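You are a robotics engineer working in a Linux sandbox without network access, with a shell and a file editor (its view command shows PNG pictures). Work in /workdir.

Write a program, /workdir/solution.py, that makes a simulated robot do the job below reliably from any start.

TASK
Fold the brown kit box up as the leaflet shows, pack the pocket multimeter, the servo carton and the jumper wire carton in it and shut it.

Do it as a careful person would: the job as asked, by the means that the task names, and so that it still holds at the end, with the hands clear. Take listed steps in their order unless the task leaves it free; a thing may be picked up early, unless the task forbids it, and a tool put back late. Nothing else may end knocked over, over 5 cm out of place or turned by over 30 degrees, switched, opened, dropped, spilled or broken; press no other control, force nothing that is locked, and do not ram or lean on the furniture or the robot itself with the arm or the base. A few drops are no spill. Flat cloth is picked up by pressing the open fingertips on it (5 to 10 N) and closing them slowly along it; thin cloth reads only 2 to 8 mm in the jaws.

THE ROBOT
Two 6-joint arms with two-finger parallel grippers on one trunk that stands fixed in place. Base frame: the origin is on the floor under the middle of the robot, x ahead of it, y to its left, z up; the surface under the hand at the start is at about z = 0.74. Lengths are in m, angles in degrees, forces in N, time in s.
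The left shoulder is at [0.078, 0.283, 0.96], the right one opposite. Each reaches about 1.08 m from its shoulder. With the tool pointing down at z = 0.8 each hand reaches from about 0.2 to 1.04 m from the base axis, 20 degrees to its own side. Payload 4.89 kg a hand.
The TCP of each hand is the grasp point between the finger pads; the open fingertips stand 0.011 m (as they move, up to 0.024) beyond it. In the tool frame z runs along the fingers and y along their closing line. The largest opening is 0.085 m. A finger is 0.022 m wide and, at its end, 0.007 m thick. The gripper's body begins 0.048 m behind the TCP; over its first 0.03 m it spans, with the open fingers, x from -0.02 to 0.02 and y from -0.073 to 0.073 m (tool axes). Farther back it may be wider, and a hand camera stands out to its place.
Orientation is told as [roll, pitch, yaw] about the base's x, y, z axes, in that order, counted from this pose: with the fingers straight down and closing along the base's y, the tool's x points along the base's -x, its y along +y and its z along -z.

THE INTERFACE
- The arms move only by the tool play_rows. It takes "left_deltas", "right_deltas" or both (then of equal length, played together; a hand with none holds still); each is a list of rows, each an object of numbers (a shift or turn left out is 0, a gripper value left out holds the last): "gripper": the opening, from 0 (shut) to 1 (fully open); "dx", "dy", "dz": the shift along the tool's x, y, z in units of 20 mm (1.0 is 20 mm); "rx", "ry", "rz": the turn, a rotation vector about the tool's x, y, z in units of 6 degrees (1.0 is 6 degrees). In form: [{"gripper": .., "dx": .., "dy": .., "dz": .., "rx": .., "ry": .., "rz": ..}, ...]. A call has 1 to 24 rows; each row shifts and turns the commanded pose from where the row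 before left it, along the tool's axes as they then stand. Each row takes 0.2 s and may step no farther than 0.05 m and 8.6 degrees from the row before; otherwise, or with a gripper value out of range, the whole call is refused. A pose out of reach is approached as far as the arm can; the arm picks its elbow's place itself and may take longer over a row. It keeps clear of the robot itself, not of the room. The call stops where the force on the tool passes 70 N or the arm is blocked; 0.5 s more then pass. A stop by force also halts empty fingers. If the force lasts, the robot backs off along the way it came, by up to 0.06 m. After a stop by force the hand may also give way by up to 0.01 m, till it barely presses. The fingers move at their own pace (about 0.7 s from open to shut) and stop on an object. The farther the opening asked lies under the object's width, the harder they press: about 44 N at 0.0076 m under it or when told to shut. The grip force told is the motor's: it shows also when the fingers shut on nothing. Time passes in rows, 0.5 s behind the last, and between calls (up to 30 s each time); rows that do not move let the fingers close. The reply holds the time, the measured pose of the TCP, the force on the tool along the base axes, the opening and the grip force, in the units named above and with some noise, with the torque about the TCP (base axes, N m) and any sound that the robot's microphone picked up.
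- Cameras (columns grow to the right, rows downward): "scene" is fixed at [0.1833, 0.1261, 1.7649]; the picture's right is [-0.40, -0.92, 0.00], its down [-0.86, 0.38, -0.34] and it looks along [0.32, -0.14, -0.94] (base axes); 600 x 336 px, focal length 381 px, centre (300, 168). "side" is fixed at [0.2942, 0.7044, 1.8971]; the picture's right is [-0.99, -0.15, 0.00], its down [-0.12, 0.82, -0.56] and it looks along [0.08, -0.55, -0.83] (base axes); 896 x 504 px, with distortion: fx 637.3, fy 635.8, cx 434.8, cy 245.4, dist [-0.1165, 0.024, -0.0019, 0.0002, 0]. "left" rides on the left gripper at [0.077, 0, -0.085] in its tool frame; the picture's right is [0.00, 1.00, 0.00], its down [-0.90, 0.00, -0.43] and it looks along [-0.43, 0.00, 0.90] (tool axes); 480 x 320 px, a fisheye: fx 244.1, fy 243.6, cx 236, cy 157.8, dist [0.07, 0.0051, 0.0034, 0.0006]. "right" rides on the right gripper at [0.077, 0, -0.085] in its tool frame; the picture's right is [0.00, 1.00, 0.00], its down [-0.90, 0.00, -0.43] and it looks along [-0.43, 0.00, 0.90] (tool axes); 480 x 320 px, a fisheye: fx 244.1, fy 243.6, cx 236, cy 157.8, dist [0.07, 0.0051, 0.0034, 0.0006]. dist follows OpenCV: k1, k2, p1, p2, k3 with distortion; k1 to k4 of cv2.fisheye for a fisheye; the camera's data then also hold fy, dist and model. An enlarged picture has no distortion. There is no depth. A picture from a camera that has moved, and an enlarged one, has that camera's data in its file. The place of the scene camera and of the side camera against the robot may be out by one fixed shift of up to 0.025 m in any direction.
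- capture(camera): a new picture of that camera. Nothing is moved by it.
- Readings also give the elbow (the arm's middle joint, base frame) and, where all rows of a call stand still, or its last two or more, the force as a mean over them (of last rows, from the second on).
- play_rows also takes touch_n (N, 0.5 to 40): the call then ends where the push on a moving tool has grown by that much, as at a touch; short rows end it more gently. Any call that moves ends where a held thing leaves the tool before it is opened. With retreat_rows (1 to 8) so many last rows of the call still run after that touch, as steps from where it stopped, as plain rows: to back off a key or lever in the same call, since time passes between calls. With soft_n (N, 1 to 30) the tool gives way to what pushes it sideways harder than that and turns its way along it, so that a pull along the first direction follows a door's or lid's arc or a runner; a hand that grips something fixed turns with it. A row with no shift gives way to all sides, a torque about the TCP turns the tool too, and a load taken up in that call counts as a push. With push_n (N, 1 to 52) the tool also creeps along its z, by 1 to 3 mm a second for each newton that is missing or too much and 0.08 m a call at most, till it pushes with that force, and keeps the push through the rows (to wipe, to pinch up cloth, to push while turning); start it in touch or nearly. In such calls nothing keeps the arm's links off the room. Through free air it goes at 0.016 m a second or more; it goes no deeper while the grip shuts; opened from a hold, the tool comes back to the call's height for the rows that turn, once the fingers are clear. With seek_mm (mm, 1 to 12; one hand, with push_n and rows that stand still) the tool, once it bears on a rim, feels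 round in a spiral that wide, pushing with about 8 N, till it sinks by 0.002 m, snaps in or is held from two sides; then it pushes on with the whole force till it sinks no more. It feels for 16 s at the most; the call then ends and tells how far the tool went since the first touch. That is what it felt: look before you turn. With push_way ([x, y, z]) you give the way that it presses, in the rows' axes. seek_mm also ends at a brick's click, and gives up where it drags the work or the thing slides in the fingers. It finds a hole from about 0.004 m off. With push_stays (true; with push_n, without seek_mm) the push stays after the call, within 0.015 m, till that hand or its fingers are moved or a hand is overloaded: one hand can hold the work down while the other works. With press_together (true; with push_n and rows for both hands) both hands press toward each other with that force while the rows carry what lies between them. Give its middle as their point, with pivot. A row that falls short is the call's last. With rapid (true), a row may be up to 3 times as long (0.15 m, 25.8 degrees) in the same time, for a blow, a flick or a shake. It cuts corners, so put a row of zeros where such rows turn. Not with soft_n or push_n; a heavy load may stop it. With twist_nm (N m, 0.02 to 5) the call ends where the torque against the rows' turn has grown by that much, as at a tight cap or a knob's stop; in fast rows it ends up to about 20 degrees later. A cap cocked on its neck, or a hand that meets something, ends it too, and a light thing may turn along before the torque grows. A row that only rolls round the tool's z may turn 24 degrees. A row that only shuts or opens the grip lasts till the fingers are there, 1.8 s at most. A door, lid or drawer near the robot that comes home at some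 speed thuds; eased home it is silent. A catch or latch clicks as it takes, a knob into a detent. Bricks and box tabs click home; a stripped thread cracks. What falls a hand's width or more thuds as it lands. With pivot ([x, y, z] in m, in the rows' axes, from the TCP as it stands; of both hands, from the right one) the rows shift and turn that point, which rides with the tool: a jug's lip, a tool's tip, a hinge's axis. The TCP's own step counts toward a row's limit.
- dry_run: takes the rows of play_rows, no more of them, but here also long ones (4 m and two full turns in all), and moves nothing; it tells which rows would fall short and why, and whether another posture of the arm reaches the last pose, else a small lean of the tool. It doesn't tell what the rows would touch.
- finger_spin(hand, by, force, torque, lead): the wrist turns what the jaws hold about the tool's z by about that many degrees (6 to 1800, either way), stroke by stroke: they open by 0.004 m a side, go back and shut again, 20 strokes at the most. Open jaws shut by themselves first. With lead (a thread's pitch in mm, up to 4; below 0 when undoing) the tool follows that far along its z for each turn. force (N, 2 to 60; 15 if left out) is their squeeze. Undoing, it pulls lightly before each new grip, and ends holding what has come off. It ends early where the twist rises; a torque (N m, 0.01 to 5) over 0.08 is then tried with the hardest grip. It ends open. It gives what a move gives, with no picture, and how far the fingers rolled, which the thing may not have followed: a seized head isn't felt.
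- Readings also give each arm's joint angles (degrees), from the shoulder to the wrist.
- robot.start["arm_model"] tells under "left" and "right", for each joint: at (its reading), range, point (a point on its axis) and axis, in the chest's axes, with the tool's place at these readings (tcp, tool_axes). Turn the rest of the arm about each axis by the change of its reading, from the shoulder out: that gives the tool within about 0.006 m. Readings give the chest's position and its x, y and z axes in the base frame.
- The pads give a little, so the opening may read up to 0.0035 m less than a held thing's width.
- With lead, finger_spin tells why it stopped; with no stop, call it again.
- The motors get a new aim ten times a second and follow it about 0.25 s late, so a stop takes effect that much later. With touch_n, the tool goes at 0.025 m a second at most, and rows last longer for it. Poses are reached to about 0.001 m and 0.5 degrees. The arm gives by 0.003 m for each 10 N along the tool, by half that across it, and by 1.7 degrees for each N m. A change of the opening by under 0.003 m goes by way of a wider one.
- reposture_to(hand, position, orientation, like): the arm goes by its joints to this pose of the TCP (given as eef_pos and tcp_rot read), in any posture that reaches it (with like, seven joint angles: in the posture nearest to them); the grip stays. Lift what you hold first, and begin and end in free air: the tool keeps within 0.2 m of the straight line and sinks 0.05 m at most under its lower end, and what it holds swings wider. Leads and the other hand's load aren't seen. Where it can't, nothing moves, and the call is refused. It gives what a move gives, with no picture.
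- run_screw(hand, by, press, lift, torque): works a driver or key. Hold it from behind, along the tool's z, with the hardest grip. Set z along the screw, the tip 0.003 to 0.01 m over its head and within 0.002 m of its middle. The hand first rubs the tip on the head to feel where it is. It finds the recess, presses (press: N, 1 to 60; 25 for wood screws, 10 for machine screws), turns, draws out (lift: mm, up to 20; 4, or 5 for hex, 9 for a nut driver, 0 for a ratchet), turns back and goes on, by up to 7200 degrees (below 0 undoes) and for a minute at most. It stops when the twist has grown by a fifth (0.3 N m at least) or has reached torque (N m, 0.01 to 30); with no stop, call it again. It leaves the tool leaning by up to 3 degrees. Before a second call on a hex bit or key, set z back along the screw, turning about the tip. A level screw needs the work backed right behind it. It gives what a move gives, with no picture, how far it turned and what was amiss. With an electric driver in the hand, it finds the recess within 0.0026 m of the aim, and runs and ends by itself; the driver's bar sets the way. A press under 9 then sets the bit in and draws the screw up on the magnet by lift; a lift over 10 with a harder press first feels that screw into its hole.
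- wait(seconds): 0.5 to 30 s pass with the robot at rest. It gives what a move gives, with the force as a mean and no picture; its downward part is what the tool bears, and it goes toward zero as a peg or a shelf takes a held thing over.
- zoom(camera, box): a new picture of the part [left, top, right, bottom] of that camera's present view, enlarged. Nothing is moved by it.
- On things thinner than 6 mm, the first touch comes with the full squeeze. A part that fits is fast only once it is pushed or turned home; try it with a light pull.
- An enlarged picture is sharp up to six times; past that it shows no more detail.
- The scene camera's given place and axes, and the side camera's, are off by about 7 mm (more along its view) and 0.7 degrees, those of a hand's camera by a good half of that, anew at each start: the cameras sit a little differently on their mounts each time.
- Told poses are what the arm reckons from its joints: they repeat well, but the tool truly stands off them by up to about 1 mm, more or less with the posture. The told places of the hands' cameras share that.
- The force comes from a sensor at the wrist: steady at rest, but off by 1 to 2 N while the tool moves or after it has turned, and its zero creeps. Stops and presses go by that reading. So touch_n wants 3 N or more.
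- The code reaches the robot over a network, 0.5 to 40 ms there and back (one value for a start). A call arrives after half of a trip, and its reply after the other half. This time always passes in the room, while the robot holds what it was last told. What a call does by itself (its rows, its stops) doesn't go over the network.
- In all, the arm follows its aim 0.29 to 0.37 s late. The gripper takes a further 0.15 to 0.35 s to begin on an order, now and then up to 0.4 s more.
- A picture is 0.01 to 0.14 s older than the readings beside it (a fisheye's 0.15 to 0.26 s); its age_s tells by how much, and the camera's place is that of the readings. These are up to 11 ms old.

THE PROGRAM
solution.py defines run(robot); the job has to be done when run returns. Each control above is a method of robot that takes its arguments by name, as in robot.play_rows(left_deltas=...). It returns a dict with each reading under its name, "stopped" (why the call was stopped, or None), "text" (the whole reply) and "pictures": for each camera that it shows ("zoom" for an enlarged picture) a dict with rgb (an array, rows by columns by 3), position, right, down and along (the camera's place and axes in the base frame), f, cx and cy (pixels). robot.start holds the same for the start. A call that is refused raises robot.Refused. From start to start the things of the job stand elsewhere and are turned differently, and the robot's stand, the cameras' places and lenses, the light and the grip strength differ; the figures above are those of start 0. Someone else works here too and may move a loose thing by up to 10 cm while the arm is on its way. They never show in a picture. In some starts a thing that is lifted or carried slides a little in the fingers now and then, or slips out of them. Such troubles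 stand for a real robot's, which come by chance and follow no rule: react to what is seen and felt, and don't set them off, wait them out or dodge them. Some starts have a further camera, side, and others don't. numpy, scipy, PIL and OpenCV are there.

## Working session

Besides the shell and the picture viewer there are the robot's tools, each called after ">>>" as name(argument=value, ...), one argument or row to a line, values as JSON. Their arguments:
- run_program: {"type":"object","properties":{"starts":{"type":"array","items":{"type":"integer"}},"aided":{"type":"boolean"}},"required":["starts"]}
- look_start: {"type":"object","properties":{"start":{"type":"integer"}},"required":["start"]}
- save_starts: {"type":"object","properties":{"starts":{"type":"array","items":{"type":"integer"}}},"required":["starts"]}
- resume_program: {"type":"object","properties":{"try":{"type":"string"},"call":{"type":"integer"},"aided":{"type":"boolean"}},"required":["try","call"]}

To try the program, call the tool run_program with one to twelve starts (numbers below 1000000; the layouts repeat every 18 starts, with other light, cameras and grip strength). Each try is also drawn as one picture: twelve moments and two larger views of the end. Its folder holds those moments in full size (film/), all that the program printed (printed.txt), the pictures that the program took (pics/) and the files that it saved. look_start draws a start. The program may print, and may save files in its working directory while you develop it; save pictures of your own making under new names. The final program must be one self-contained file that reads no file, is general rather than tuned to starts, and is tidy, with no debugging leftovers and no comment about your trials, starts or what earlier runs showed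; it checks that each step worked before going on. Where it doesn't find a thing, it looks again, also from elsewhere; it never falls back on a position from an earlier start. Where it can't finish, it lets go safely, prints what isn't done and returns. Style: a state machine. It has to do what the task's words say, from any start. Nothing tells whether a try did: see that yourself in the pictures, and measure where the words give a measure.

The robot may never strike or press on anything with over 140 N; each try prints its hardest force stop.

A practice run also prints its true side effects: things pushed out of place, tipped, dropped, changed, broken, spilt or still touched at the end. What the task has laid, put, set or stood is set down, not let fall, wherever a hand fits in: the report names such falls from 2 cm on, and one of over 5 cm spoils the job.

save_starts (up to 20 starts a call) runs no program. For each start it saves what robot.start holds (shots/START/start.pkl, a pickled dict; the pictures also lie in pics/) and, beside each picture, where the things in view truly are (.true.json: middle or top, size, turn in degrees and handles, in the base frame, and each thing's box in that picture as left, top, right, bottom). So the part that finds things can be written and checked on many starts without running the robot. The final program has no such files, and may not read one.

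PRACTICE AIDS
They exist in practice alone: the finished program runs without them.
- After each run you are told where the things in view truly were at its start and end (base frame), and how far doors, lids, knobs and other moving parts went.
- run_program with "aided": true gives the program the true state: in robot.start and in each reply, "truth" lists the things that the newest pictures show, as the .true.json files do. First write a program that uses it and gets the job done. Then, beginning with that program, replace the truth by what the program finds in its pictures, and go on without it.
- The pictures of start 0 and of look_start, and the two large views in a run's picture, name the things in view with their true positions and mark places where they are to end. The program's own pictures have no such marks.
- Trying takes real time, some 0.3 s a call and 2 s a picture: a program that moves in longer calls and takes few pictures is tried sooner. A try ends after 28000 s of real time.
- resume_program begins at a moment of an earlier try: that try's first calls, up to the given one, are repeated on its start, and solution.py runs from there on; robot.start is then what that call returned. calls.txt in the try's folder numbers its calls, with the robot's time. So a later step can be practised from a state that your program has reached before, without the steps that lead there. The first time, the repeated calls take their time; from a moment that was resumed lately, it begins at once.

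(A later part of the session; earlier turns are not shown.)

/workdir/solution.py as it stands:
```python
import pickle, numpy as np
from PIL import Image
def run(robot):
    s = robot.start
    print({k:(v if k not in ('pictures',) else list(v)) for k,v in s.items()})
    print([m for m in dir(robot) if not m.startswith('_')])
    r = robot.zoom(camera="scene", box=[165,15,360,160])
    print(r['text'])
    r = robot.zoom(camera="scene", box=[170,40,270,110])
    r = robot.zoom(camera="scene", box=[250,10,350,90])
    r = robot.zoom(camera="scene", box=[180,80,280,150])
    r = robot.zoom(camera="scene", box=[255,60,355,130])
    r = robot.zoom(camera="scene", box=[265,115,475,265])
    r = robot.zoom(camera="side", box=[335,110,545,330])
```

View /tmp/leaf.png

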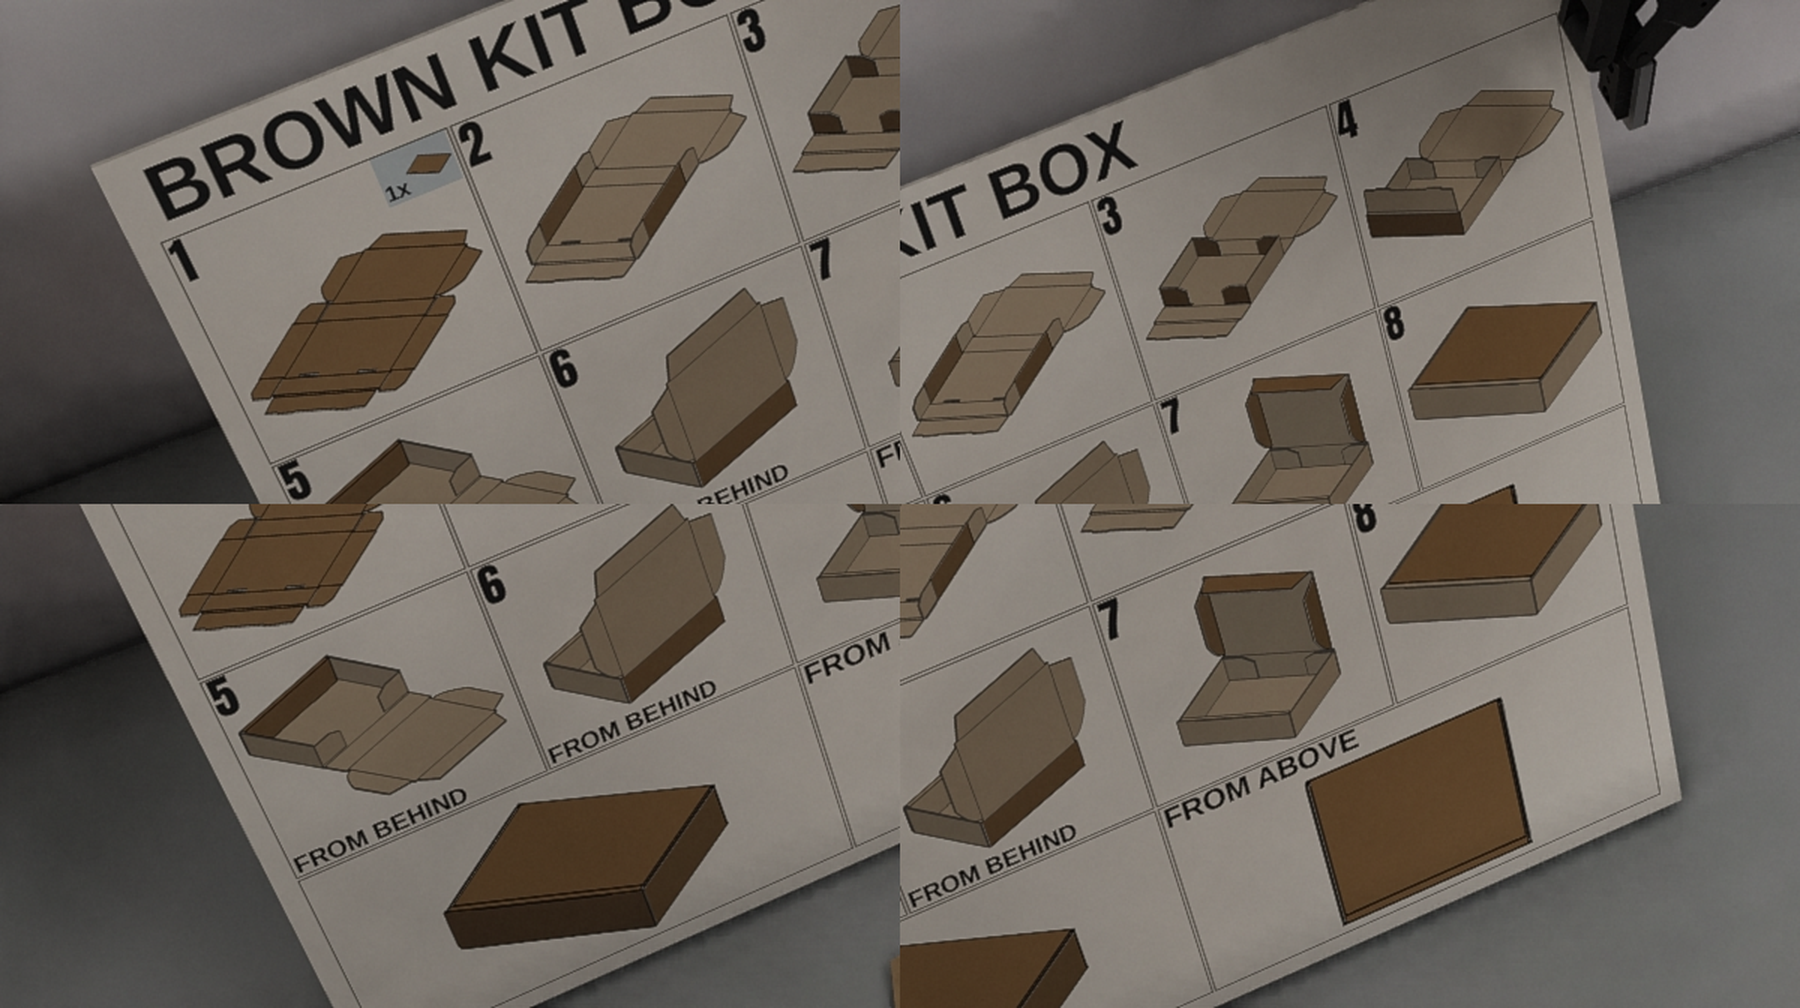

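View /tmp/m0.png

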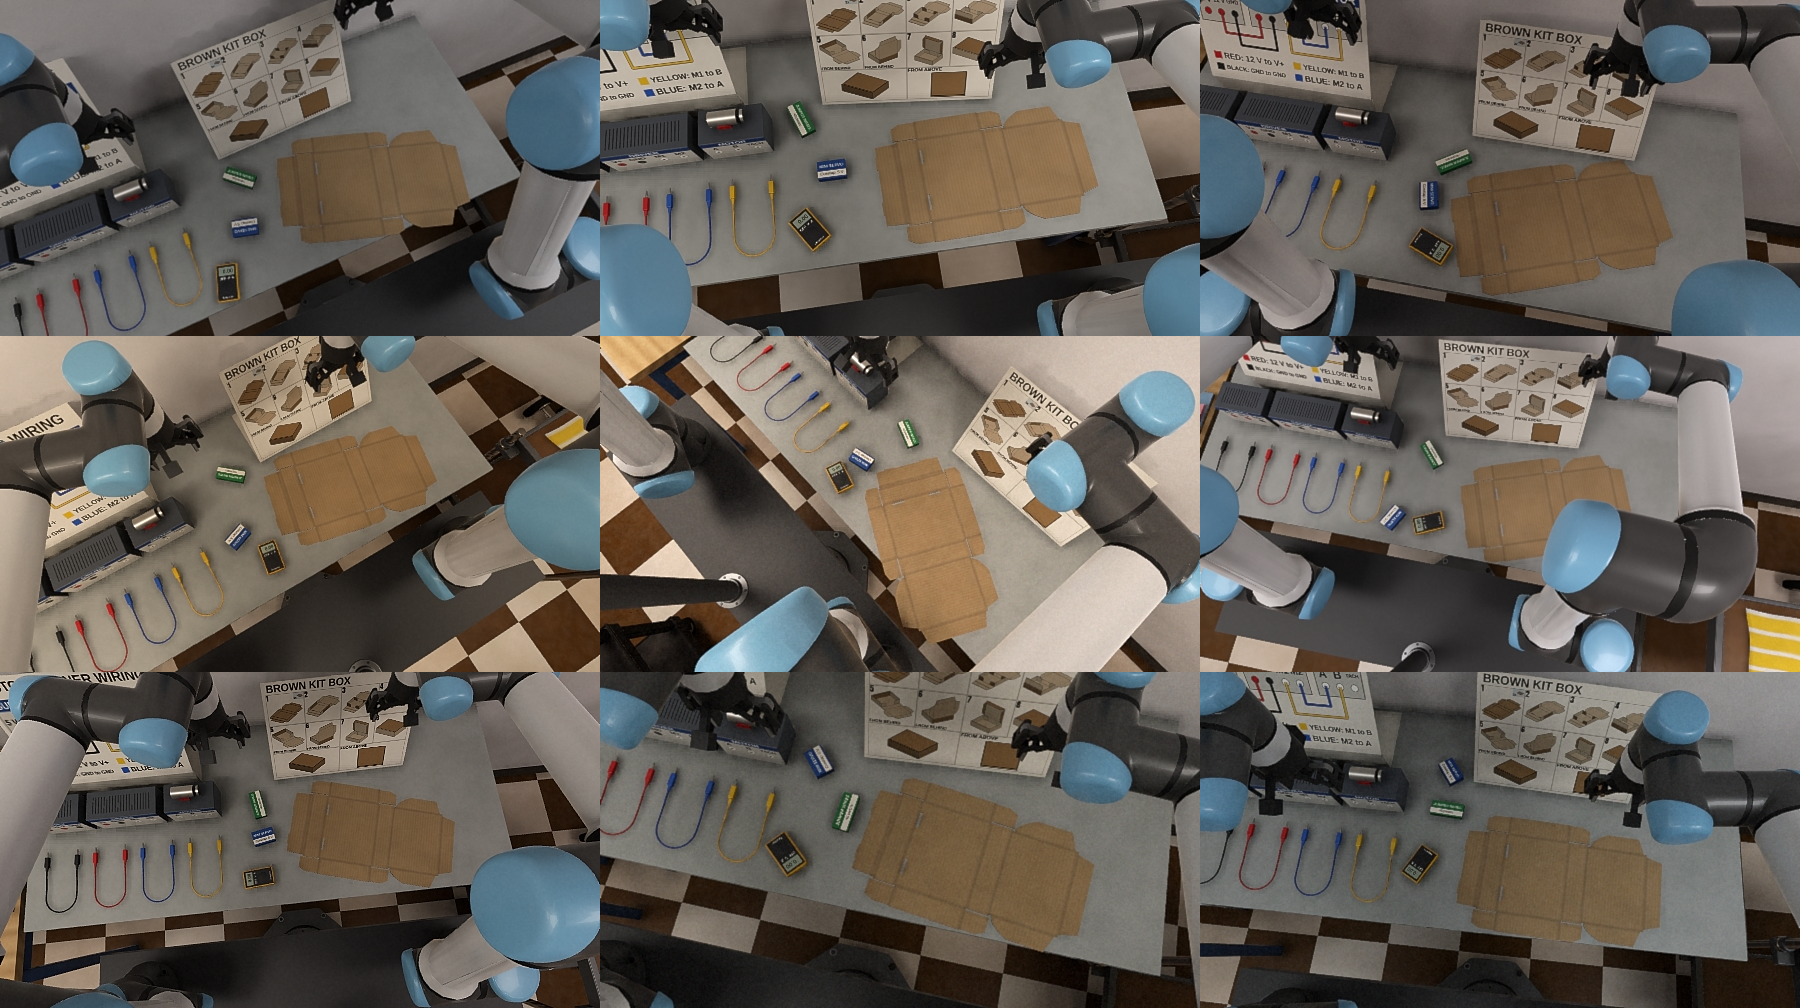

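View /tmp/m1.png

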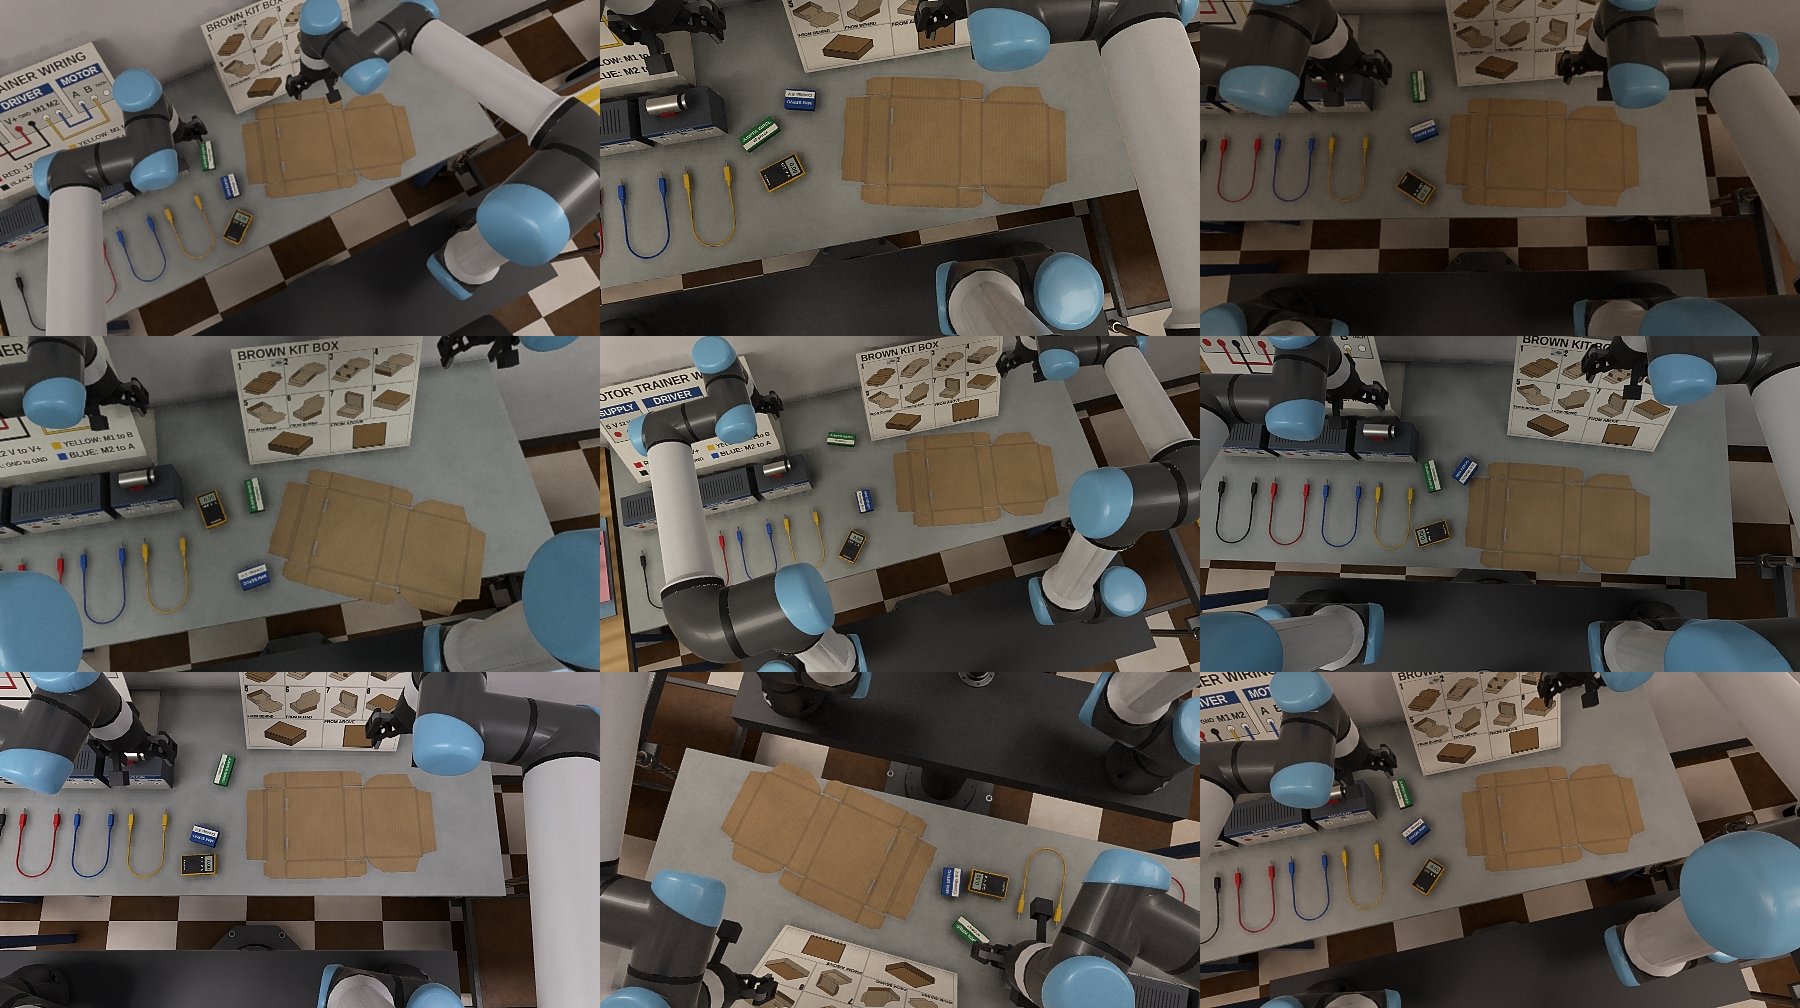

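```bash
cd /workdir; cat > /tmp/a.py <<'EOF'
import json, glob, pickle, numpy as np, collections
D=collections.defaultdict(list)
for s in range(18):
    th={}
    for f in glob.glob(f'shots/{s}/pics/*.true.json'):
        for t in json.load(open(f))['things']:
            th[t['name']]=t
    b=th['brown kit box']; c=np.array(b['centre']); a=np.radians(b['yaw'])
    R=np.array([[np.cos(a),-np.sin(a),0],[np.sin(a),np.cos(a),0],[0,0,1]])
    for n,t in th.items():
        if n.startswith('brown kit box ') and 'pivot' in t:
            D[n].append(np.r_[R.T@(np.array(t['pivot'])-c),R.T@(np.array(t['centre'])-c),R.T@np.array(t['axis']),t['shut_open']])
    st=pickle.load(open(f'shots/{s}/start.pkl','rb'))
    p=st['pictures']['scene']
    print(s,p['position'],p['along'],p['f'],p['rgb'].shape, 'side',st['pictures']['side']['position'], st['pictures']['left']['f'], st['pictures']['left']['rgb'].shape)
np.set_printoptions(precision=4,suppress=True,linewidth=200)
for n in D: print(n,len(D[n]),np.mean(D[n],0))
print(st['pictures']['left'].keys())
EOF
python3 /tmp/a.py
```

```text
0 [0.1833 0.1261 1.7649] [ 0.3154 -0.1384 -0.9388] 380.8 (336, 600, 3) side [0.2942 0.7044 1.8971] 244.1 (320, 480, 3)
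1 [0.1313 0.0334 1.8092] [ 0.3031 -0.0417 -0.9521] 461.6 (336, 600, 3) side [-0.2917 -0.8542  1.6849] 244.1 (320, 480, 3)
2 [-0.0119 -0.0624  1.7791] [ 0.4431  0.0751 -0.8933] 461.6 (336, 600, 3) side [0.2862 0.5302 1.6748] 244.1 (320, 480, 3)
3 [0.154  0.0382 1.7152] [ 0.228  -0.1264 -0.9654] 332.8 (336, 600, 3) side [ 0.0063 -0.6883  1.5165] 244.1 (320, 480, 3)
4 [ 0.2057 -0.2978  1.7274] [ 0.163   0.1691 -0.972 ] 338.3 (336, 600, 3) side [ 0.005  -0.7805  1.4004] 244.1 (320, 480, 3)
5 [ 0.162  -0.1533  1.7997] [ 0.2015  0.0383 -0.9787] 353.9 (336, 600, 3) side [ 0.2265 -0.811   1.5155] 244.1 (320, 480, 3)
6 [ 0.2198 -0.0059  1.7231] [ 0.213  -0.0234 -0.9768] 317.3 (336, 600, 3) side [ 0.1721 -0.7327  1.5078] 244.1 (320, 480, 3)
7 [ 0.2207 -0.1364  1.7532] [ 0.2324  0.0503 -0.9713] 461.6 (336, 600, 3) side [ 1.2000e-03 -1.0654e+00  1.5913e+00] 244.1 (320, 480, 3)
8 [ 0.2496 -0.0046  1.7439] [ 0.2607  0.0299 -0.965 ] 391.3 (336, 600, 3) side [-0.0899 -0.8436  1.6106] 244.1 (320, 480, 3)
9 [0.073  0.0904 2.0375] [ 0.2776 -0.137  -0.9509] 456.5 (336, 600, 3) side [ 0.1851 -0.6647  1.5239] 244.1 (320, 480, 3)
10 [ 0.1937 -0.1552  1.7449] [ 0.1486 -0.0267 -0.9885] 443.4 (336, 600, 3) side [-0.0331 -1.1694  1.5467] 244.1 (320, 480, 3)
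11 [ 0.2037 -0.0809  1.7495] [ 0.2218 -0.005  -0.9751] 385.5 (336, 600, 3) side [0.0598 0.4962 1.89  ] 244.1 (320, 480, 3)
12 [ 1.683e-01 -1.400e-03  1.779e+00] [ 0.3249 -0.0574 -0.944 ] 431.5 (336, 600, 3) side [-0.0607 -0.7264  1.3804] 244.1 (320, 480, 3)
13 [0.1187 0.1119 2.1303] [ 0.2585 -0.0651 -0.9638] 461.6 (336, 600, 3) side [ 0.0481 -0.738   1.4355] 244.1 (320, 480, 3)
14 [0.2043 0.0036 1.7659] [ 0.1581  0.0047 -0.9874] 367.7 (336, 600, 3) side [0.1711 0.6615 1.3441] 244.1 (320, 480, 3)
15 [ 0.2296 -0.1648  1.732 ] [ 2.159e-01 -1.000e-04 -9.764e-01] 376.4 (336, 600, 3) side [0.0259 0.4225 1.8435] 244.1 (320, 480, 3)
16 [ 0.4842 -0.0557  1.7512] [-0.1167 -0.028  -0.9928] 410.6 (336, 600, 3) side [-0.097   0.3676  1.8506] 244.1 (320, 480, 3)
17 [ 0.1151 -0.0024  1.7566] [ 0.2709 -0.0595 -0.9608] 372.0 (336, 600, 3) side [ 0.1179 -0.8116  1.4355] 244.1 (320, 480, 3)
brown kit box left back ear 18 [-0.126   0.0784  0.     -0.1252  0.1055  0.      0.9992 -0.0019  0.     90.      0.    ]
brown kit box left side 17 [-0.1015  0.0003  0.     -0.1256  0.0002  0.      0.0021  0.9992  0.     90.      0.    ]
brown kit box left lid wing 16 [-0.0965  0.2065  0.     -0.115   0.2096  0.      0.0014  0.9995  0.     90.      0.    ]
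brown kit box left front ear 10 [-0.1265 -0.0779  0.     -0.1257 -0.1071  0.     -0.9984  0.0024  0.     90.      0.    ]
brown kit box back wall 13 [ 0.0003  0.0814  0.      0.0003  0.1057  0.      0.9995 -0.0017  0.     90.      0.    ]
brown kit box lid 11 [ 0.0003  0.1295  0.      0.0004  0.2062  0.      0.9994 -0.0009  0.     90.      0.    ]
brown kit box lid flap 7 [ 0.0006  0.2824  0.      0.0005  0.3024  0.      0.9991 -0.0009  0.     90.      0.    ]
brown kit box front wall 6 [-0.0002 -0.0816  0.     -0.0002 -0.1057  0.     -0.9989  0.0024  0.     90.      0.    ]
brown kit box right back ear 3 [ 0.1269  0.0774  0.      0.1259  0.1044  0.      0.9992 -0.0014  0.     90.      0.    ]
brown kit box wall top 8 [-0.0005 -0.1297  0.     -0.0003 -0.133   0.     -0.9997  0.0033  0.     90.      0.    ]
brown kit box inner wall 8 [-0.0003 -0.1363  0.     -0.0002 -0.1601  0.     -1.0003  0.0018  0.     90.      0.    ]
brown kit box right front ear 1 [ 0.1263 -0.0778  0.      0.1262 -0.1073  0.     -0.9976  0.0019  0.     90.      0.    ]
brown kit box right side 1 [ 0.1018 -0.0013  0.      0.1259 -0.0013  0.     -0.0091 -0.9962  0.     90.      0.    ]
brown kit box right lid wing 1 [ 0.0983  0.2064  0.      0.1162  0.2094  0.      0.0024 -1.0012  0.     90.      0.    ]
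dict_keys(['position', 'right', 'down', 'along', 'f', 'cx', 'cy', 'fy', 'dist', 'model', 'age_s', 'rgb'])
```

```bash
mkdir -p /workdir/dev; cd /workdir/dev; cat > lib0.py <<'EOF'
import numpy as np, cv2, pickle, json, time
from scipy.spatial.transform import Rotation as Rot
np.set_printoptions(precision=4, suppress=True, linewidth=200)
R0 = np.diag([-1.0, 1.0, -1.0])
def rpy(r, p, y): return Rot.from_euler('xyz', [r, p, y], degrees=True).as_matrix() @ R0
def rot(axis, deg):
    a = np.asarray(axis, float); return Rot.from_rotvec(a / np.linalg.norm(a) * np.radians(deg)).as_matrix()
def rz(deg): return rot([0, 0, 1], deg)
def V(*a): return np.array(a, float)
class Bot:
    def __init__(s, robot):
        s.r = robot; s.last = robot.start; s.truth = {}; s.n = 0; s.note(robot.start)
    def note(s, rep):
        if 'left_eef_pos' in rep: s.last = rep
        for t in rep.get('truth', []) or []: s.truth[t['name']] = t
        return rep
    def pose(s, h): return np.array(s.last[h + '_eef_pos']), rpy(*s.last[h + '_tcp_rot'])
    def force(s, h): return np.array(s.last[h + '_wrist_force'])
    def call(s, name, **kw):
        s.n += 1
        return s.note(getattr(s.r, name)(**kw))
    def rows(s, h, poses, grips=None):
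        p, R = s.pose(h); out = []
        for i, (q, Q) in enumerate(poses):
            d = R.T @ (q - p) / 0.02; w = np.degrees(Rot.from_matrix(R.T @ Q).as_rotvec()) / 6
            row = dict(dx=d[0], dy=d[1], dz=d[2], rx=w[0], ry=w[1], rz=w[2])
            row = {k: float(v) for k, v in row.items()}
            if grips is not None and grips[i] is not None: row['gripper'] = float(grips[i])
            out.append(row); p, R = q, Q
        return out
    def line(s, a, b, step=0.04, ang=8.0, n=None):
        (p, R), (q, Q) = a, b
        w = Rot.from_matrix(R.T @ Q).as_rotvec()
        if n is None: n = max(1, int(np.ceil(max(np.linalg.norm(q - p) / step, np.degrees(np.linalg.norm(w)) / ang))))
        return [(p + (q - p) * k / n, R @ Rot.from_rotvec(w * k / n).as_matrix()) for k in range(1, n + 1)]
    def path(s, h, way, grip=None, step=0.04, ang=8.0, **kw):
        a = s.pose(h); P = []
        for w in way:
            w = (np.array(w[0], float), a[1] if w[1] is None else w[1]); P += s.line(a, w, step, ang); a = w
        rep = None
        for i in range(0, len(P), 24):
            c = P[i:i + 24]
            rep = s.call('play_rows', **{h + '_deltas': s.rows(h, c, [grip] * len(c))}, **kw)
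            if rep['stopped']: print('STOP', h, rep['stopped']); break
        return rep
    def go(s, h, p, R=None, **kw): return s.path(h, [(p, R)], **kw)
    def show(s, h, tag=''):
        l = s.last
        print(f"[{s.n}] {tag} t={l['time_s']} {h} p={l[h+'_eef_pos']} r={l[h+'_tcp_rot']} F={l[h+'_wrist_force']} w={l[h+'_width']}")
    def box(s):
        b = s.truth['brown kit box']; return np.array(b['centre']), rz(b['yaw'])
    def angles(s):
        return {n[14:]: t['now'] for n, t in s.truth.items() if 'now' in t}
EOF
cat > mk.sh <<'EOF'
#!/bin/bash
cd /workdir/dev; cat "$@" > ../solution.py; python3 -m py_compile ../solution.py
EOF
chmod +x mk.sh
cat > e1.py <<'EOF'
def run(robot):
    import os, sys
    print(os.getcwd(), sys.version)
    b = Bot(robot); c, B = b.box(); yaw = b.truth['brown kit box']['yaw'] - 180
    p, R = b.pose('right')
    r = b.go('right', [0.55, -0.28, 1.05], rpy(0,0,0), grip=1)
    print(r['text']); print(r.keys(), list(r.get('pictures', {})))
    for name, (x, y, h) in dict(all=(0, 0.07, 0.33), front=(0, -0.09, 0.17), mid=(0,0.07,0.17), lid=(0, 0.22, 0.17)).items():
        R = rz(yaw) @ rpy(0, 25.5, 0)
        cam = c + B @ V(x, y, h)
        r = b.go('right', cam - R @ V(0.077, 0, -0.085), R)
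        b.show('right', name)
        r = b.call('capture', camera='right'); print(r['text']); print([t['name'] for t in r['truth']])
    r = b.go('right', [0.45,-0.2,0.9], rpy(0,0,0), grip=0); b.show('right')
    r = b.call('capture', camera='right')
    r = b.go('right', [0.45,-0.2,0.79], rpy(0,0,0), grip=0); b.show('right')
    r = b.go('right', [0.45,-0.2,0.75], touch_n=4); print(r['text'])
    r = b.call('wait', seconds=0.5); b.show('right')
    r = b.call('play_rows', right_deltas=[dict(dz=0.15)]); b.show('right')
    r = b.call('wait', seconds=0.5); b.show('right')
    r = b.call('play_rows', right_deltas=[dict(dz=0.0)]*3); b.show('right')
    r = b.call('play_rows', right_deltas=[dict(dz=0.0)]*3); b.show('right')
    r = b.call('play_rows', left_deltas=[dict(dz=0.0)]*3); b.show('right')
    r = b.call('play_rows', right_deltas=[dict(dz=0.1)]); b.show('right')
    r = b.call('play_rows', right_deltas=[dict(dz=0.1)]); b.show('right')
    r = b.call('play_rows', right_deltas=[dict(dz=0.0)]*5, push_n=20, push_stays=True); print(r['text'])
    r = b.call('wait', seconds=1); b.show('right')
    r = b.call('zoom', camera='side', box=[380,170,520,250])
    r = b.go('right', [0.45,-0.2,0.9]); b.show('right')
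    r = b.call('dry_run', right_deltas=[dict(dz=-3, rx=12)]); print(r['text']); print(r.keys())
EOF
./mk.sh lib0.py e1.py
```

```text
(no output)
```

>>> run_program(
  starts=[0],
  aided=true,
)

```text
start 0: the program ran to its end; ended at 27 s after 26 calls; force stops 0; side effects: none; picture: runs/003_start0/film.png
truly, at the start (base frame, m): brown kit box middle [0.416, -0.117, 0.741], turned 162.0 degrees; pocket multimeter middle [0.303, 0.266, 0.748], turned -105.0 degrees; brown kit box inside top [0.416, -0.118, 0.743], turned 162.0 degrees; servo carton middle [0.414, 0.177, 0.75], turned 75.0 degrees; jumper wire carton middle [0.548, 0.143, 0.748], turned -132.0 degrees; box leaflet middle [0.729, -0.027, 0.873], turned -87.0 degrees; brown kit box left back ear middle [0.504, -0.255, 0.741], turned to 0.0 degrees (shut 90.0, open 0.0); wiring chart middle [0.747, 0.585, 0.915], turned -90.0 degrees; brown kit box left side middle [0.536, -0.154, 0.741], turned to 0.0 degrees (shut 90.0, open 0.0); yellow patch plug middle [0.45, 0.328, 0.746], turned -90.0 degrees; yellow patch plug middle [0.45, 0.418, 0.746], turned -90.0 degrees; blue patch plug middle [0.45, 0.473, 0.746], turned -90.0 degrees; brown kit box left lid wing middle [0.463, -0.351, 0.741], turned to 0.0 degrees (shut 90.0, open 0.0); brown kit box left front ear middle [0.568, -0.052, 0.741], turned to -0.0 degrees (shut 90.0, open 0.0); yellow patch lead middle [0.349, 0.373, 0.743]; blue patch plug middle [0.45, 0.563, 0.746], turned -90.0 degrees
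truly, at the end (base frame, m): brown kit box middle [0.416, -0.117, 0.742], turned 162.0 degrees; pocket multimeter middle [0.303, 0.266, 0.748], turned -105.0 degrees; brown kit box inside top [0.416, -0.118, 0.743], turned 162.0 degrees; servo carton middle [0.414, 0.177, 0.75], turned 75.0 degrees; jumper wire carton middle [0.548, 0.143, 0.748], turned -132.0 degrees; brown kit box back wall middle [0.384, -0.217, 0.742], turned to 0.1 degrees (shut 90.0, open 0.0); brown kit box left back ear middle [0.504, -0.255, 0.742], turned to 0.1 degrees (shut 90.0, open 0.0); brown kit box left side middle [0.536, -0.154, 0.742], turned to 0.1 degrees (shut 90.0, open 0.0); brown kit box lid middle [0.354, -0.313, 0.742], turned to -0.1 degrees (shut 90.0, open 0.0); brown kit box left lid wing middle [0.463, -0.351, 0.742], turned to 0.0 degrees (shut 90.0, open 0.0); brown kit box front wall middle [0.448, -0.016, 0.742], turned to -0.0 degrees (shut 90.0, open 0.0); brown kit box right back ear middle [0.265, -0.179, 0.742], turned to 0.1 degrees (shut 90.0, open 0.0); brown kit box left front ear middle [0.568, -0.052, 0.742], turned to -0.0 degrees (shut 90.0, open 0.0); brown kit box right side middle [0.296, -0.079, 0.742], turned to 0.0 degrees (shut 90.0, open 0.0); brown kit box wall top middle [0.456, 0.01, 0.742], turned to -0.0 degrees (shut 90.0, open 0.0); brown kit box right lid wing middle [0.243, -0.281, 0.742], turned to -0.0 degrees (shut 90.0, open 0.0)
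truly, parts that move: brown kit box left back ear turns from 90 (shut) to 0 (open) degrees: 0 at the start, 0 to 0.1 on the way, 0.1 at the end; brown kit box left side turns from 90 (shut) to 0 (open) degrees: 0 at the start, 0 to 0.1 on the way, 0.1 at the end; brown kit box left lid wing turns from 90 (shut) to 0 (open) degrees: 0 at the start, 0 to 0 on the way, 0 at the end; brown kit box left front ear turns from 90 (shut) to 0 (open) degrees: -0 at the start, -0 to -0 on the way, -0 at the end; brown kit box back wall turns from 90 (shut) to 0 (open) degrees: -0 at the start, -0 to 0.1 on the way, 0.1 at the end; brown kit box lid turns from 90 (shut) to 0 (open) degrees: 0 at the start, -0.1 to 0 on the way, -0.1 at the end; brown kit box right back ear turns from 90 (shut) to 0 (open) degrees: 0 at the start, 0 to 0.1 on the way, 0.1 at the end; brown kit box right side turns from 90 (shut) to 0 (open) degrees: 0 at the start, 0 to 0 on the way, 0 at the end
eef_pos: [0.45, -0.1997, 0.7666]
right_tcp_rot: [-0.3, 0.1, -0.3]
right_wrist_force: [0.3, -1.5, 0.7]
right_ft_torque: [0.22, 0.02, 0.0]
right_width: 0.0
right_gripper_force: 33.6
right_joint angles: [12.2, 20.6, 0.0, 132.2, 152.6, 90.2, 12.5]
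right_elbow: [0.204, -0.3821, 1.3583]
right joints allow a turn about the tool's z of: [160.0, -180.0]
chest position: [0.0, 0.0001, 0.9601]
chest axes: [[1.0, 0.0, 0.0], [0.0, 1.0, 0.0], [0.0, 0.0, 1.0]]
stopped in row 1 (right hand): the force on the tool changed by as much as was asked; the commanded pose now lies on the row's line, as far along as the tool got
[14]  t=14.9 right p=[0.45, -0.1998, 0.7667] r=[-0.2, 0.1, -0.3] F=[0.3, -1.2, -0.1] w=0.0
[15]  t=15.9 right p=[0.4499, -0.1997, 0.7665] r=[-0.3, 0.1, -0.3] F=[-1.4, -1.3, 7.0] w=0.0
[16]  t=16.9 right p=[0.45, -0.1997, 0.7665] r=[-0.3, 0.1, -0.3] F=[-1.1, -1.3, 7.1] w=0.0
[17]  t=18.2 right p=[0.45, -0.1997, 0.7665] r=[-0.3, 0.1, -0.3] F=[-0.8, -1.7, 7.0] w=0.0
[18]  t=19.5 right p=[0.45, -0.1997, 0.7665] r=[-0.3, 0.1, -0.3] F=[-1.0, -1.4, 7.1] w=0.0
[19]  t=20.8 right p=[0.45, -0.1997, 0.7665] r=[-0.3, 0.1, -0.3] F=[-1.2, -1.5, 7.4] w=0.0
[20]  t=21.7 right p=[0.45, -0.1997, 0.7664] r=[-0.3, 0.1, -0.3] F=[-2.4, -2.3, 13.2] w=0.0
[21]  t=22.6 right p=[0.45, -0.1997, 0.7663] r=[-0.3, 0.1, -0.3] F=[-3.4, -2.3, 18.8] w=0.0
time_s: 24.3
left_eef_pos: [0.5961, 0.3535, 1.0549]
left_tcp_rot: [0.0, 0.0, -0.1]
left_wrist_force: [0.7, 0.2, -0.5]
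left_mean force: [0.68, 0.23, -0.13]
left_ft_torque: [0.0, 0.09, 0.0]
left_width: 0.085
left_gripper_force: 0.1
left_joint angles: [-7.3, 5.6, 0.0, 97.1, 102.7, 90.0, -7.4]
left_elbow: [0.102, 0.4182, 1.3829]
right_eef_pos: [0.45, -0.1997, 0.7663]
right_tcp_rot: [-0.3, 0.1, -0.3]
right_wrist_force: [-4.2, -2.2, 19.4]
right_mean force: [-3.78, -2.48, 19.55]
right_still pressing with: 20
right_ft_torque: [0.08, 0.12, 0.0]
right_width: 0.0
right_gripper_force: 33.7
right_joint angles: [12.2, 20.7, 0.0, 132.2, 152.8, 90.2, 12.5]
right_elbow: [0.2051, -0.3809, 1.358]
right joints allow a turn about the tool's z of: [160.0, -180.0]
chest position: [-0.0003, 0.0002, 0.9601]
chest axes: [[1.0, 0.0, 0.0004], [0.0, 1.0, -0.0001], [-0.0004, 0.0001, 1.0]]
[23]  t=25.9 right p=[0.45, -0.1997, 0.7663] r=[-0.3, 0.1, -0.3] F=[-3.5, -2.6, 19.3] w=0.0
[25]  t=27.4 right p=[0.4494, -0.2009, 0.8925] r=[-0.2, 0.1, -0.3] F=[-0.5, -0.7, -0.8] w=0.0
every row is in reach
dict_keys(['stopped', 'text', 'every row is in reach', 'truth', 'pictures'])
```

```bash
cd /workdir; head -60 runs/003_start0/printed.txt | cut -c1-600; ls runs/003_start0/pics; cat runs/003_start0/calls.txt | tr '\n' ';'
cat > dev/mont.py <<'EOF'
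import sys
from PIL import Image, ImageDraw
def mont(files, cols, out='/tmp/m.png', scale=1.0):
    ims=[Image.open(f).convert('RGB') for f in files]
    w=max(i.size[0] for i in ims); h=max(i.size[1] for i in ims)
    w=int(w*scale); h=int(h*scale)
    rows=(len(ims)+cols-1)//cols
    W=Image.new('RGB',(w*cols,h*rows))
    for k,(i,f) in enumerate(zip(ims,files)):
        s=min(w/i.size[0],h/i.size[1]); i=i.resize((int(i.size[0]*s),int(i.size[1]*s)),Image.LANCZOS)
        ImageDraw.Draw(i).text((3,3),f.split('/')[-1],fill=(255,255,0))
        W.paste(i,((k%cols)*w,(k//cols)*h))
    W.save(out)
if __name__=='__main__':
    mont(sys.argv[3:], int(sys.argv[1]), scale=float(sys.argv[2]))
EOF
python3 dev/mont.py 2 1.5 $(ls runs/003_start0/pics/*right.png | tail -n +2) runs/003_start0/pics/*zoom.png
```

```text
/workdir/runs/003_start0 3.13.15 (main, Aug  5 2026, 12:25:43) [GCC 15.3.0]
time_s: 1.8
left_eef_pos: [0.5965, 0.3531, 1.0547]
left_tcp_rot: [0.0, 0.0, -0.1]
left_wrist_force: [0.3, 0.3, -0.2]
left_ft_torque: [-0.05, 0.04, 0.01]
left_width: 0.085
left_gripper_force: 0.1
left_joint angles: [-7.3, 5.6, 0.0, 97.1, 102.7, 90.0, -7.3]
left_elbow: [0.102, 0.4182, 1.3829]
right_eef_pos: [0.55, -0.2797, 1.0496]
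right_tcp_rot: [0.0, -0.2, 0.0]
right_wrist_force: [0.0, 0.3, -0.8]
right_ft_torque: [-0.03, 0.01, 0.0]
right_width: 0.085
right_gripper_force: 0.0
right_joint angles: [0.8, 1.4, 0.0, 102.4, 104.0, 90.0, 0.8]
right_elbow: [0.07, -0.4129, 1.385]
right joints allow a turn about the tool's z of: [170.0, -170.0]
chest position: [-0.0001, 0.0001, 0.9601]
chest axes: [[1.0, -0.0001, 0.0001], [0.0001, 1.0, 0.0], [-0.0001, 0.0, 1.0]]
dict_keys(['stopped', 'text', 'time_s', 'left_eef_pos', 'left_tcp_rot', 'left_wrist_force', 'left_ft_torque', 'left_width', 'left_gripper_force', 'left_joint angles', 'left_elbow', 'right_eef_pos', 'right_tcp_rot', 'right_wrist_force', 'right_ft_torque', 'right_width', 'right_gripper_force', 'right_joint angles', 'right_elbow', "right joints allow a turn about the tool's z of", 'chest position', 'chest axes', 'truth', 'pictures']) []
[2] all t=3.5 right p=[0.4251, -0.1938, 0.9624] r=[-0.1, 25.6, -18.0] F=[0.5, -0.7, -0.4] w=0.085
taken
['brown kit box', 'pocket multimeter', 'brown kit box inside', 'servo carton', 'jumper wire carton', 'brown kit box back wall', 'brown kit box left back ear', 'brown kit box left side', 'brown kit box lid', 'brown kit box right back ear', 'brown kit box left lid wing', 'brown kit box right side', 'brown kit box front wall', 'brown kit box left front ear', 'brown kit box right lid wing', 'brown kit box wall top']
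[4] front t=5.4 right p=[0.4755, -0.0416, 0.8003] r=[-0.2, 25.7, -18.0] F=[0.4, -0.2, -1.0] w=0.085
taken
['brown kit box', 'pocket multimeter', 'brown kit box inside', 'servo carton', 'jumper wire carton', 'brown kit box front wall', 'brown kit box wall top', 'brown kit box inner wall', 'brown kit box left front ear', 'brown kit box left side', 'brown kit box right front ear', 'brown kit box right side', 'brown kit box back wall', 'brown kit box left back ear', 'box leaflet', 'brown kit box right back ear']
[6] mid t=7.3 right p=[0.425, -0.1934, 0.8003] r=[0.5, 25.2, -17.9] F=[0.6, 0.0, -0.9] w=0.085
taken
['brown kit box', 'pocket multimeter', 'brown kit box inside', 'servo carton', 'jumper wire carton', 'brown kit box back wall', 'brown kit box left back ear', 'brown kit box left side', 'brown kit box lid', 'brown kit box right back ear', 'brown kit box left lid wing', 'brown kit box right side', 'brown kit box front wall', 'brown kit box left front ear', 'brown kit box right lid wing', 'brown kit box wall top']
[8] lid t=8.8 right p=[0.3793, -0.3365, 0.8019] r=[0.1, 25.7, -18.2] F=[0.0, 0.5, -1.3] w=0.085
taken
['brown kit box', 'pocket multimeter', 'brown kit box inside', 'servo carton', 'jumper wire carton', 'brown kit box lid', 'brown kit box left lid wing', 'brown kit box lid flap', 'brown kit box back wall', 'brown kit box right lid wing', 'brown kit box left back ear', 'brown kit box right back ear', 'brown kit box left side', 'brown kit box right side', 'wiring chart', 'brown kit box front wall']
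[10]  t=10.6 right p=[0.4498, -0.1989, 0.8999] r=[-0.3, -0.1, 0.3] F=[0.6, -0.7, -0.1] w=0.0
[12]  t=12.0 right p=[0.4496, -0.2005, 0.7897] r=[-0.2, 0.1, -0.1] F=[-0.1, 0.5, -0.5] w=0.0
STOP right stopped in row 1 (right hand): the force on the tool changed by as much as was asked; the commanded pose now lies on the row's line, as far along as the tool got
time_s: 13.9
left_eef_pos: [0.5965, 0.3535, 1.0546]
left_tcp_rot: [0.0, 0.0, -0.1]
left_wrist_force: [0.4, 0.4, -0.4]
left_ft_torque: [-0.04, 0.04, 0.0]
left_width: 0.085
left_gripper_force: 0.1
left_joint angles: [-7.3, 5.6, 0.0, 97.1, 102.7, 90.0, -7.4]
left_elbow: [0.102, 0.4182, 1.3829]
right_eef_pos: [0.45, -0.1997, 0.7666]
right_tcp_rot: [-0.3, 0.1, -0.3]
right_wrist_force: [0.3, -1.5, 0.7]
right_ft_torque: [0.22, 0.02, 0.0]
right_width: 0.0
right_gripper_force: 33.6
right_joint angles: [12.2, 20.6, 0.0, 132.2, 152.6, 90.2, 12.5]
right_elbow: [0.204, -0.3821, 1.3583]
right joints allow a turn about the tool's z of: [160.0, -180.0]
chest position: [0.0, 0.0001, 0.9601]
chest axes: [[1.0, 0.0, 0.0], [0.0, 1.0, 0.0], [0.0, 0.0, 1.0]]
stopped in row 1 (right hand): the force on the tool changed by as much as was asked; the commanded pose now lies on the row's line, as far along as the tool got
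[14]  t=14.9 right p=[0.45, -0.1998, 0.7667] r=[-0.2, 0.1, -0.3] F=[0.3, -1.2, -0.1] w=0.0
[15]  t=15.9 right p=[0.4499, -0.1997, 0.7665] r=[-0.3, 0.1, -0.3] F=[-1.4, -1.3, 7.0] w=0.0
000_left.json
000_left.png
000_right.json
000_right.png
000_scene.json
000_scene.png
000_side.json
000_side.png
003_right.json
003_right.png
006_right.json
006_right.png
008_right.json
008_right.png
010_right.json
010_right.png
013_right.json
013_right.png
028_zoom.json
028_zoom.png
1 1.8 s play_rows;2 3.5 s play_rows;3 3.5 s capture;4 5.4 s play_rows;5 5.5 s capture;6 7.3 s play_rows;7 7.3 s capture;8 8.8 s play_rows;9 8.8 s capture;10 10.6 s play_rows;11 10.6 s capture;12 12.0 s play_rows;13 13.9 s play_rows;14 14.9 s wait;15 15.9 s play_rows;16 16.9 s wait;17 18.2 s play_rows;18 19.5 s play_rows;19 20.8 s play_rows;20 21.7 s play_rows;21 22.6 s play_rows;22 24.3 s play_rows;23 25.9 s wait;24 25.9 s zoom;25 27.4 s play_rows;26 27.5 s dry_run;
```

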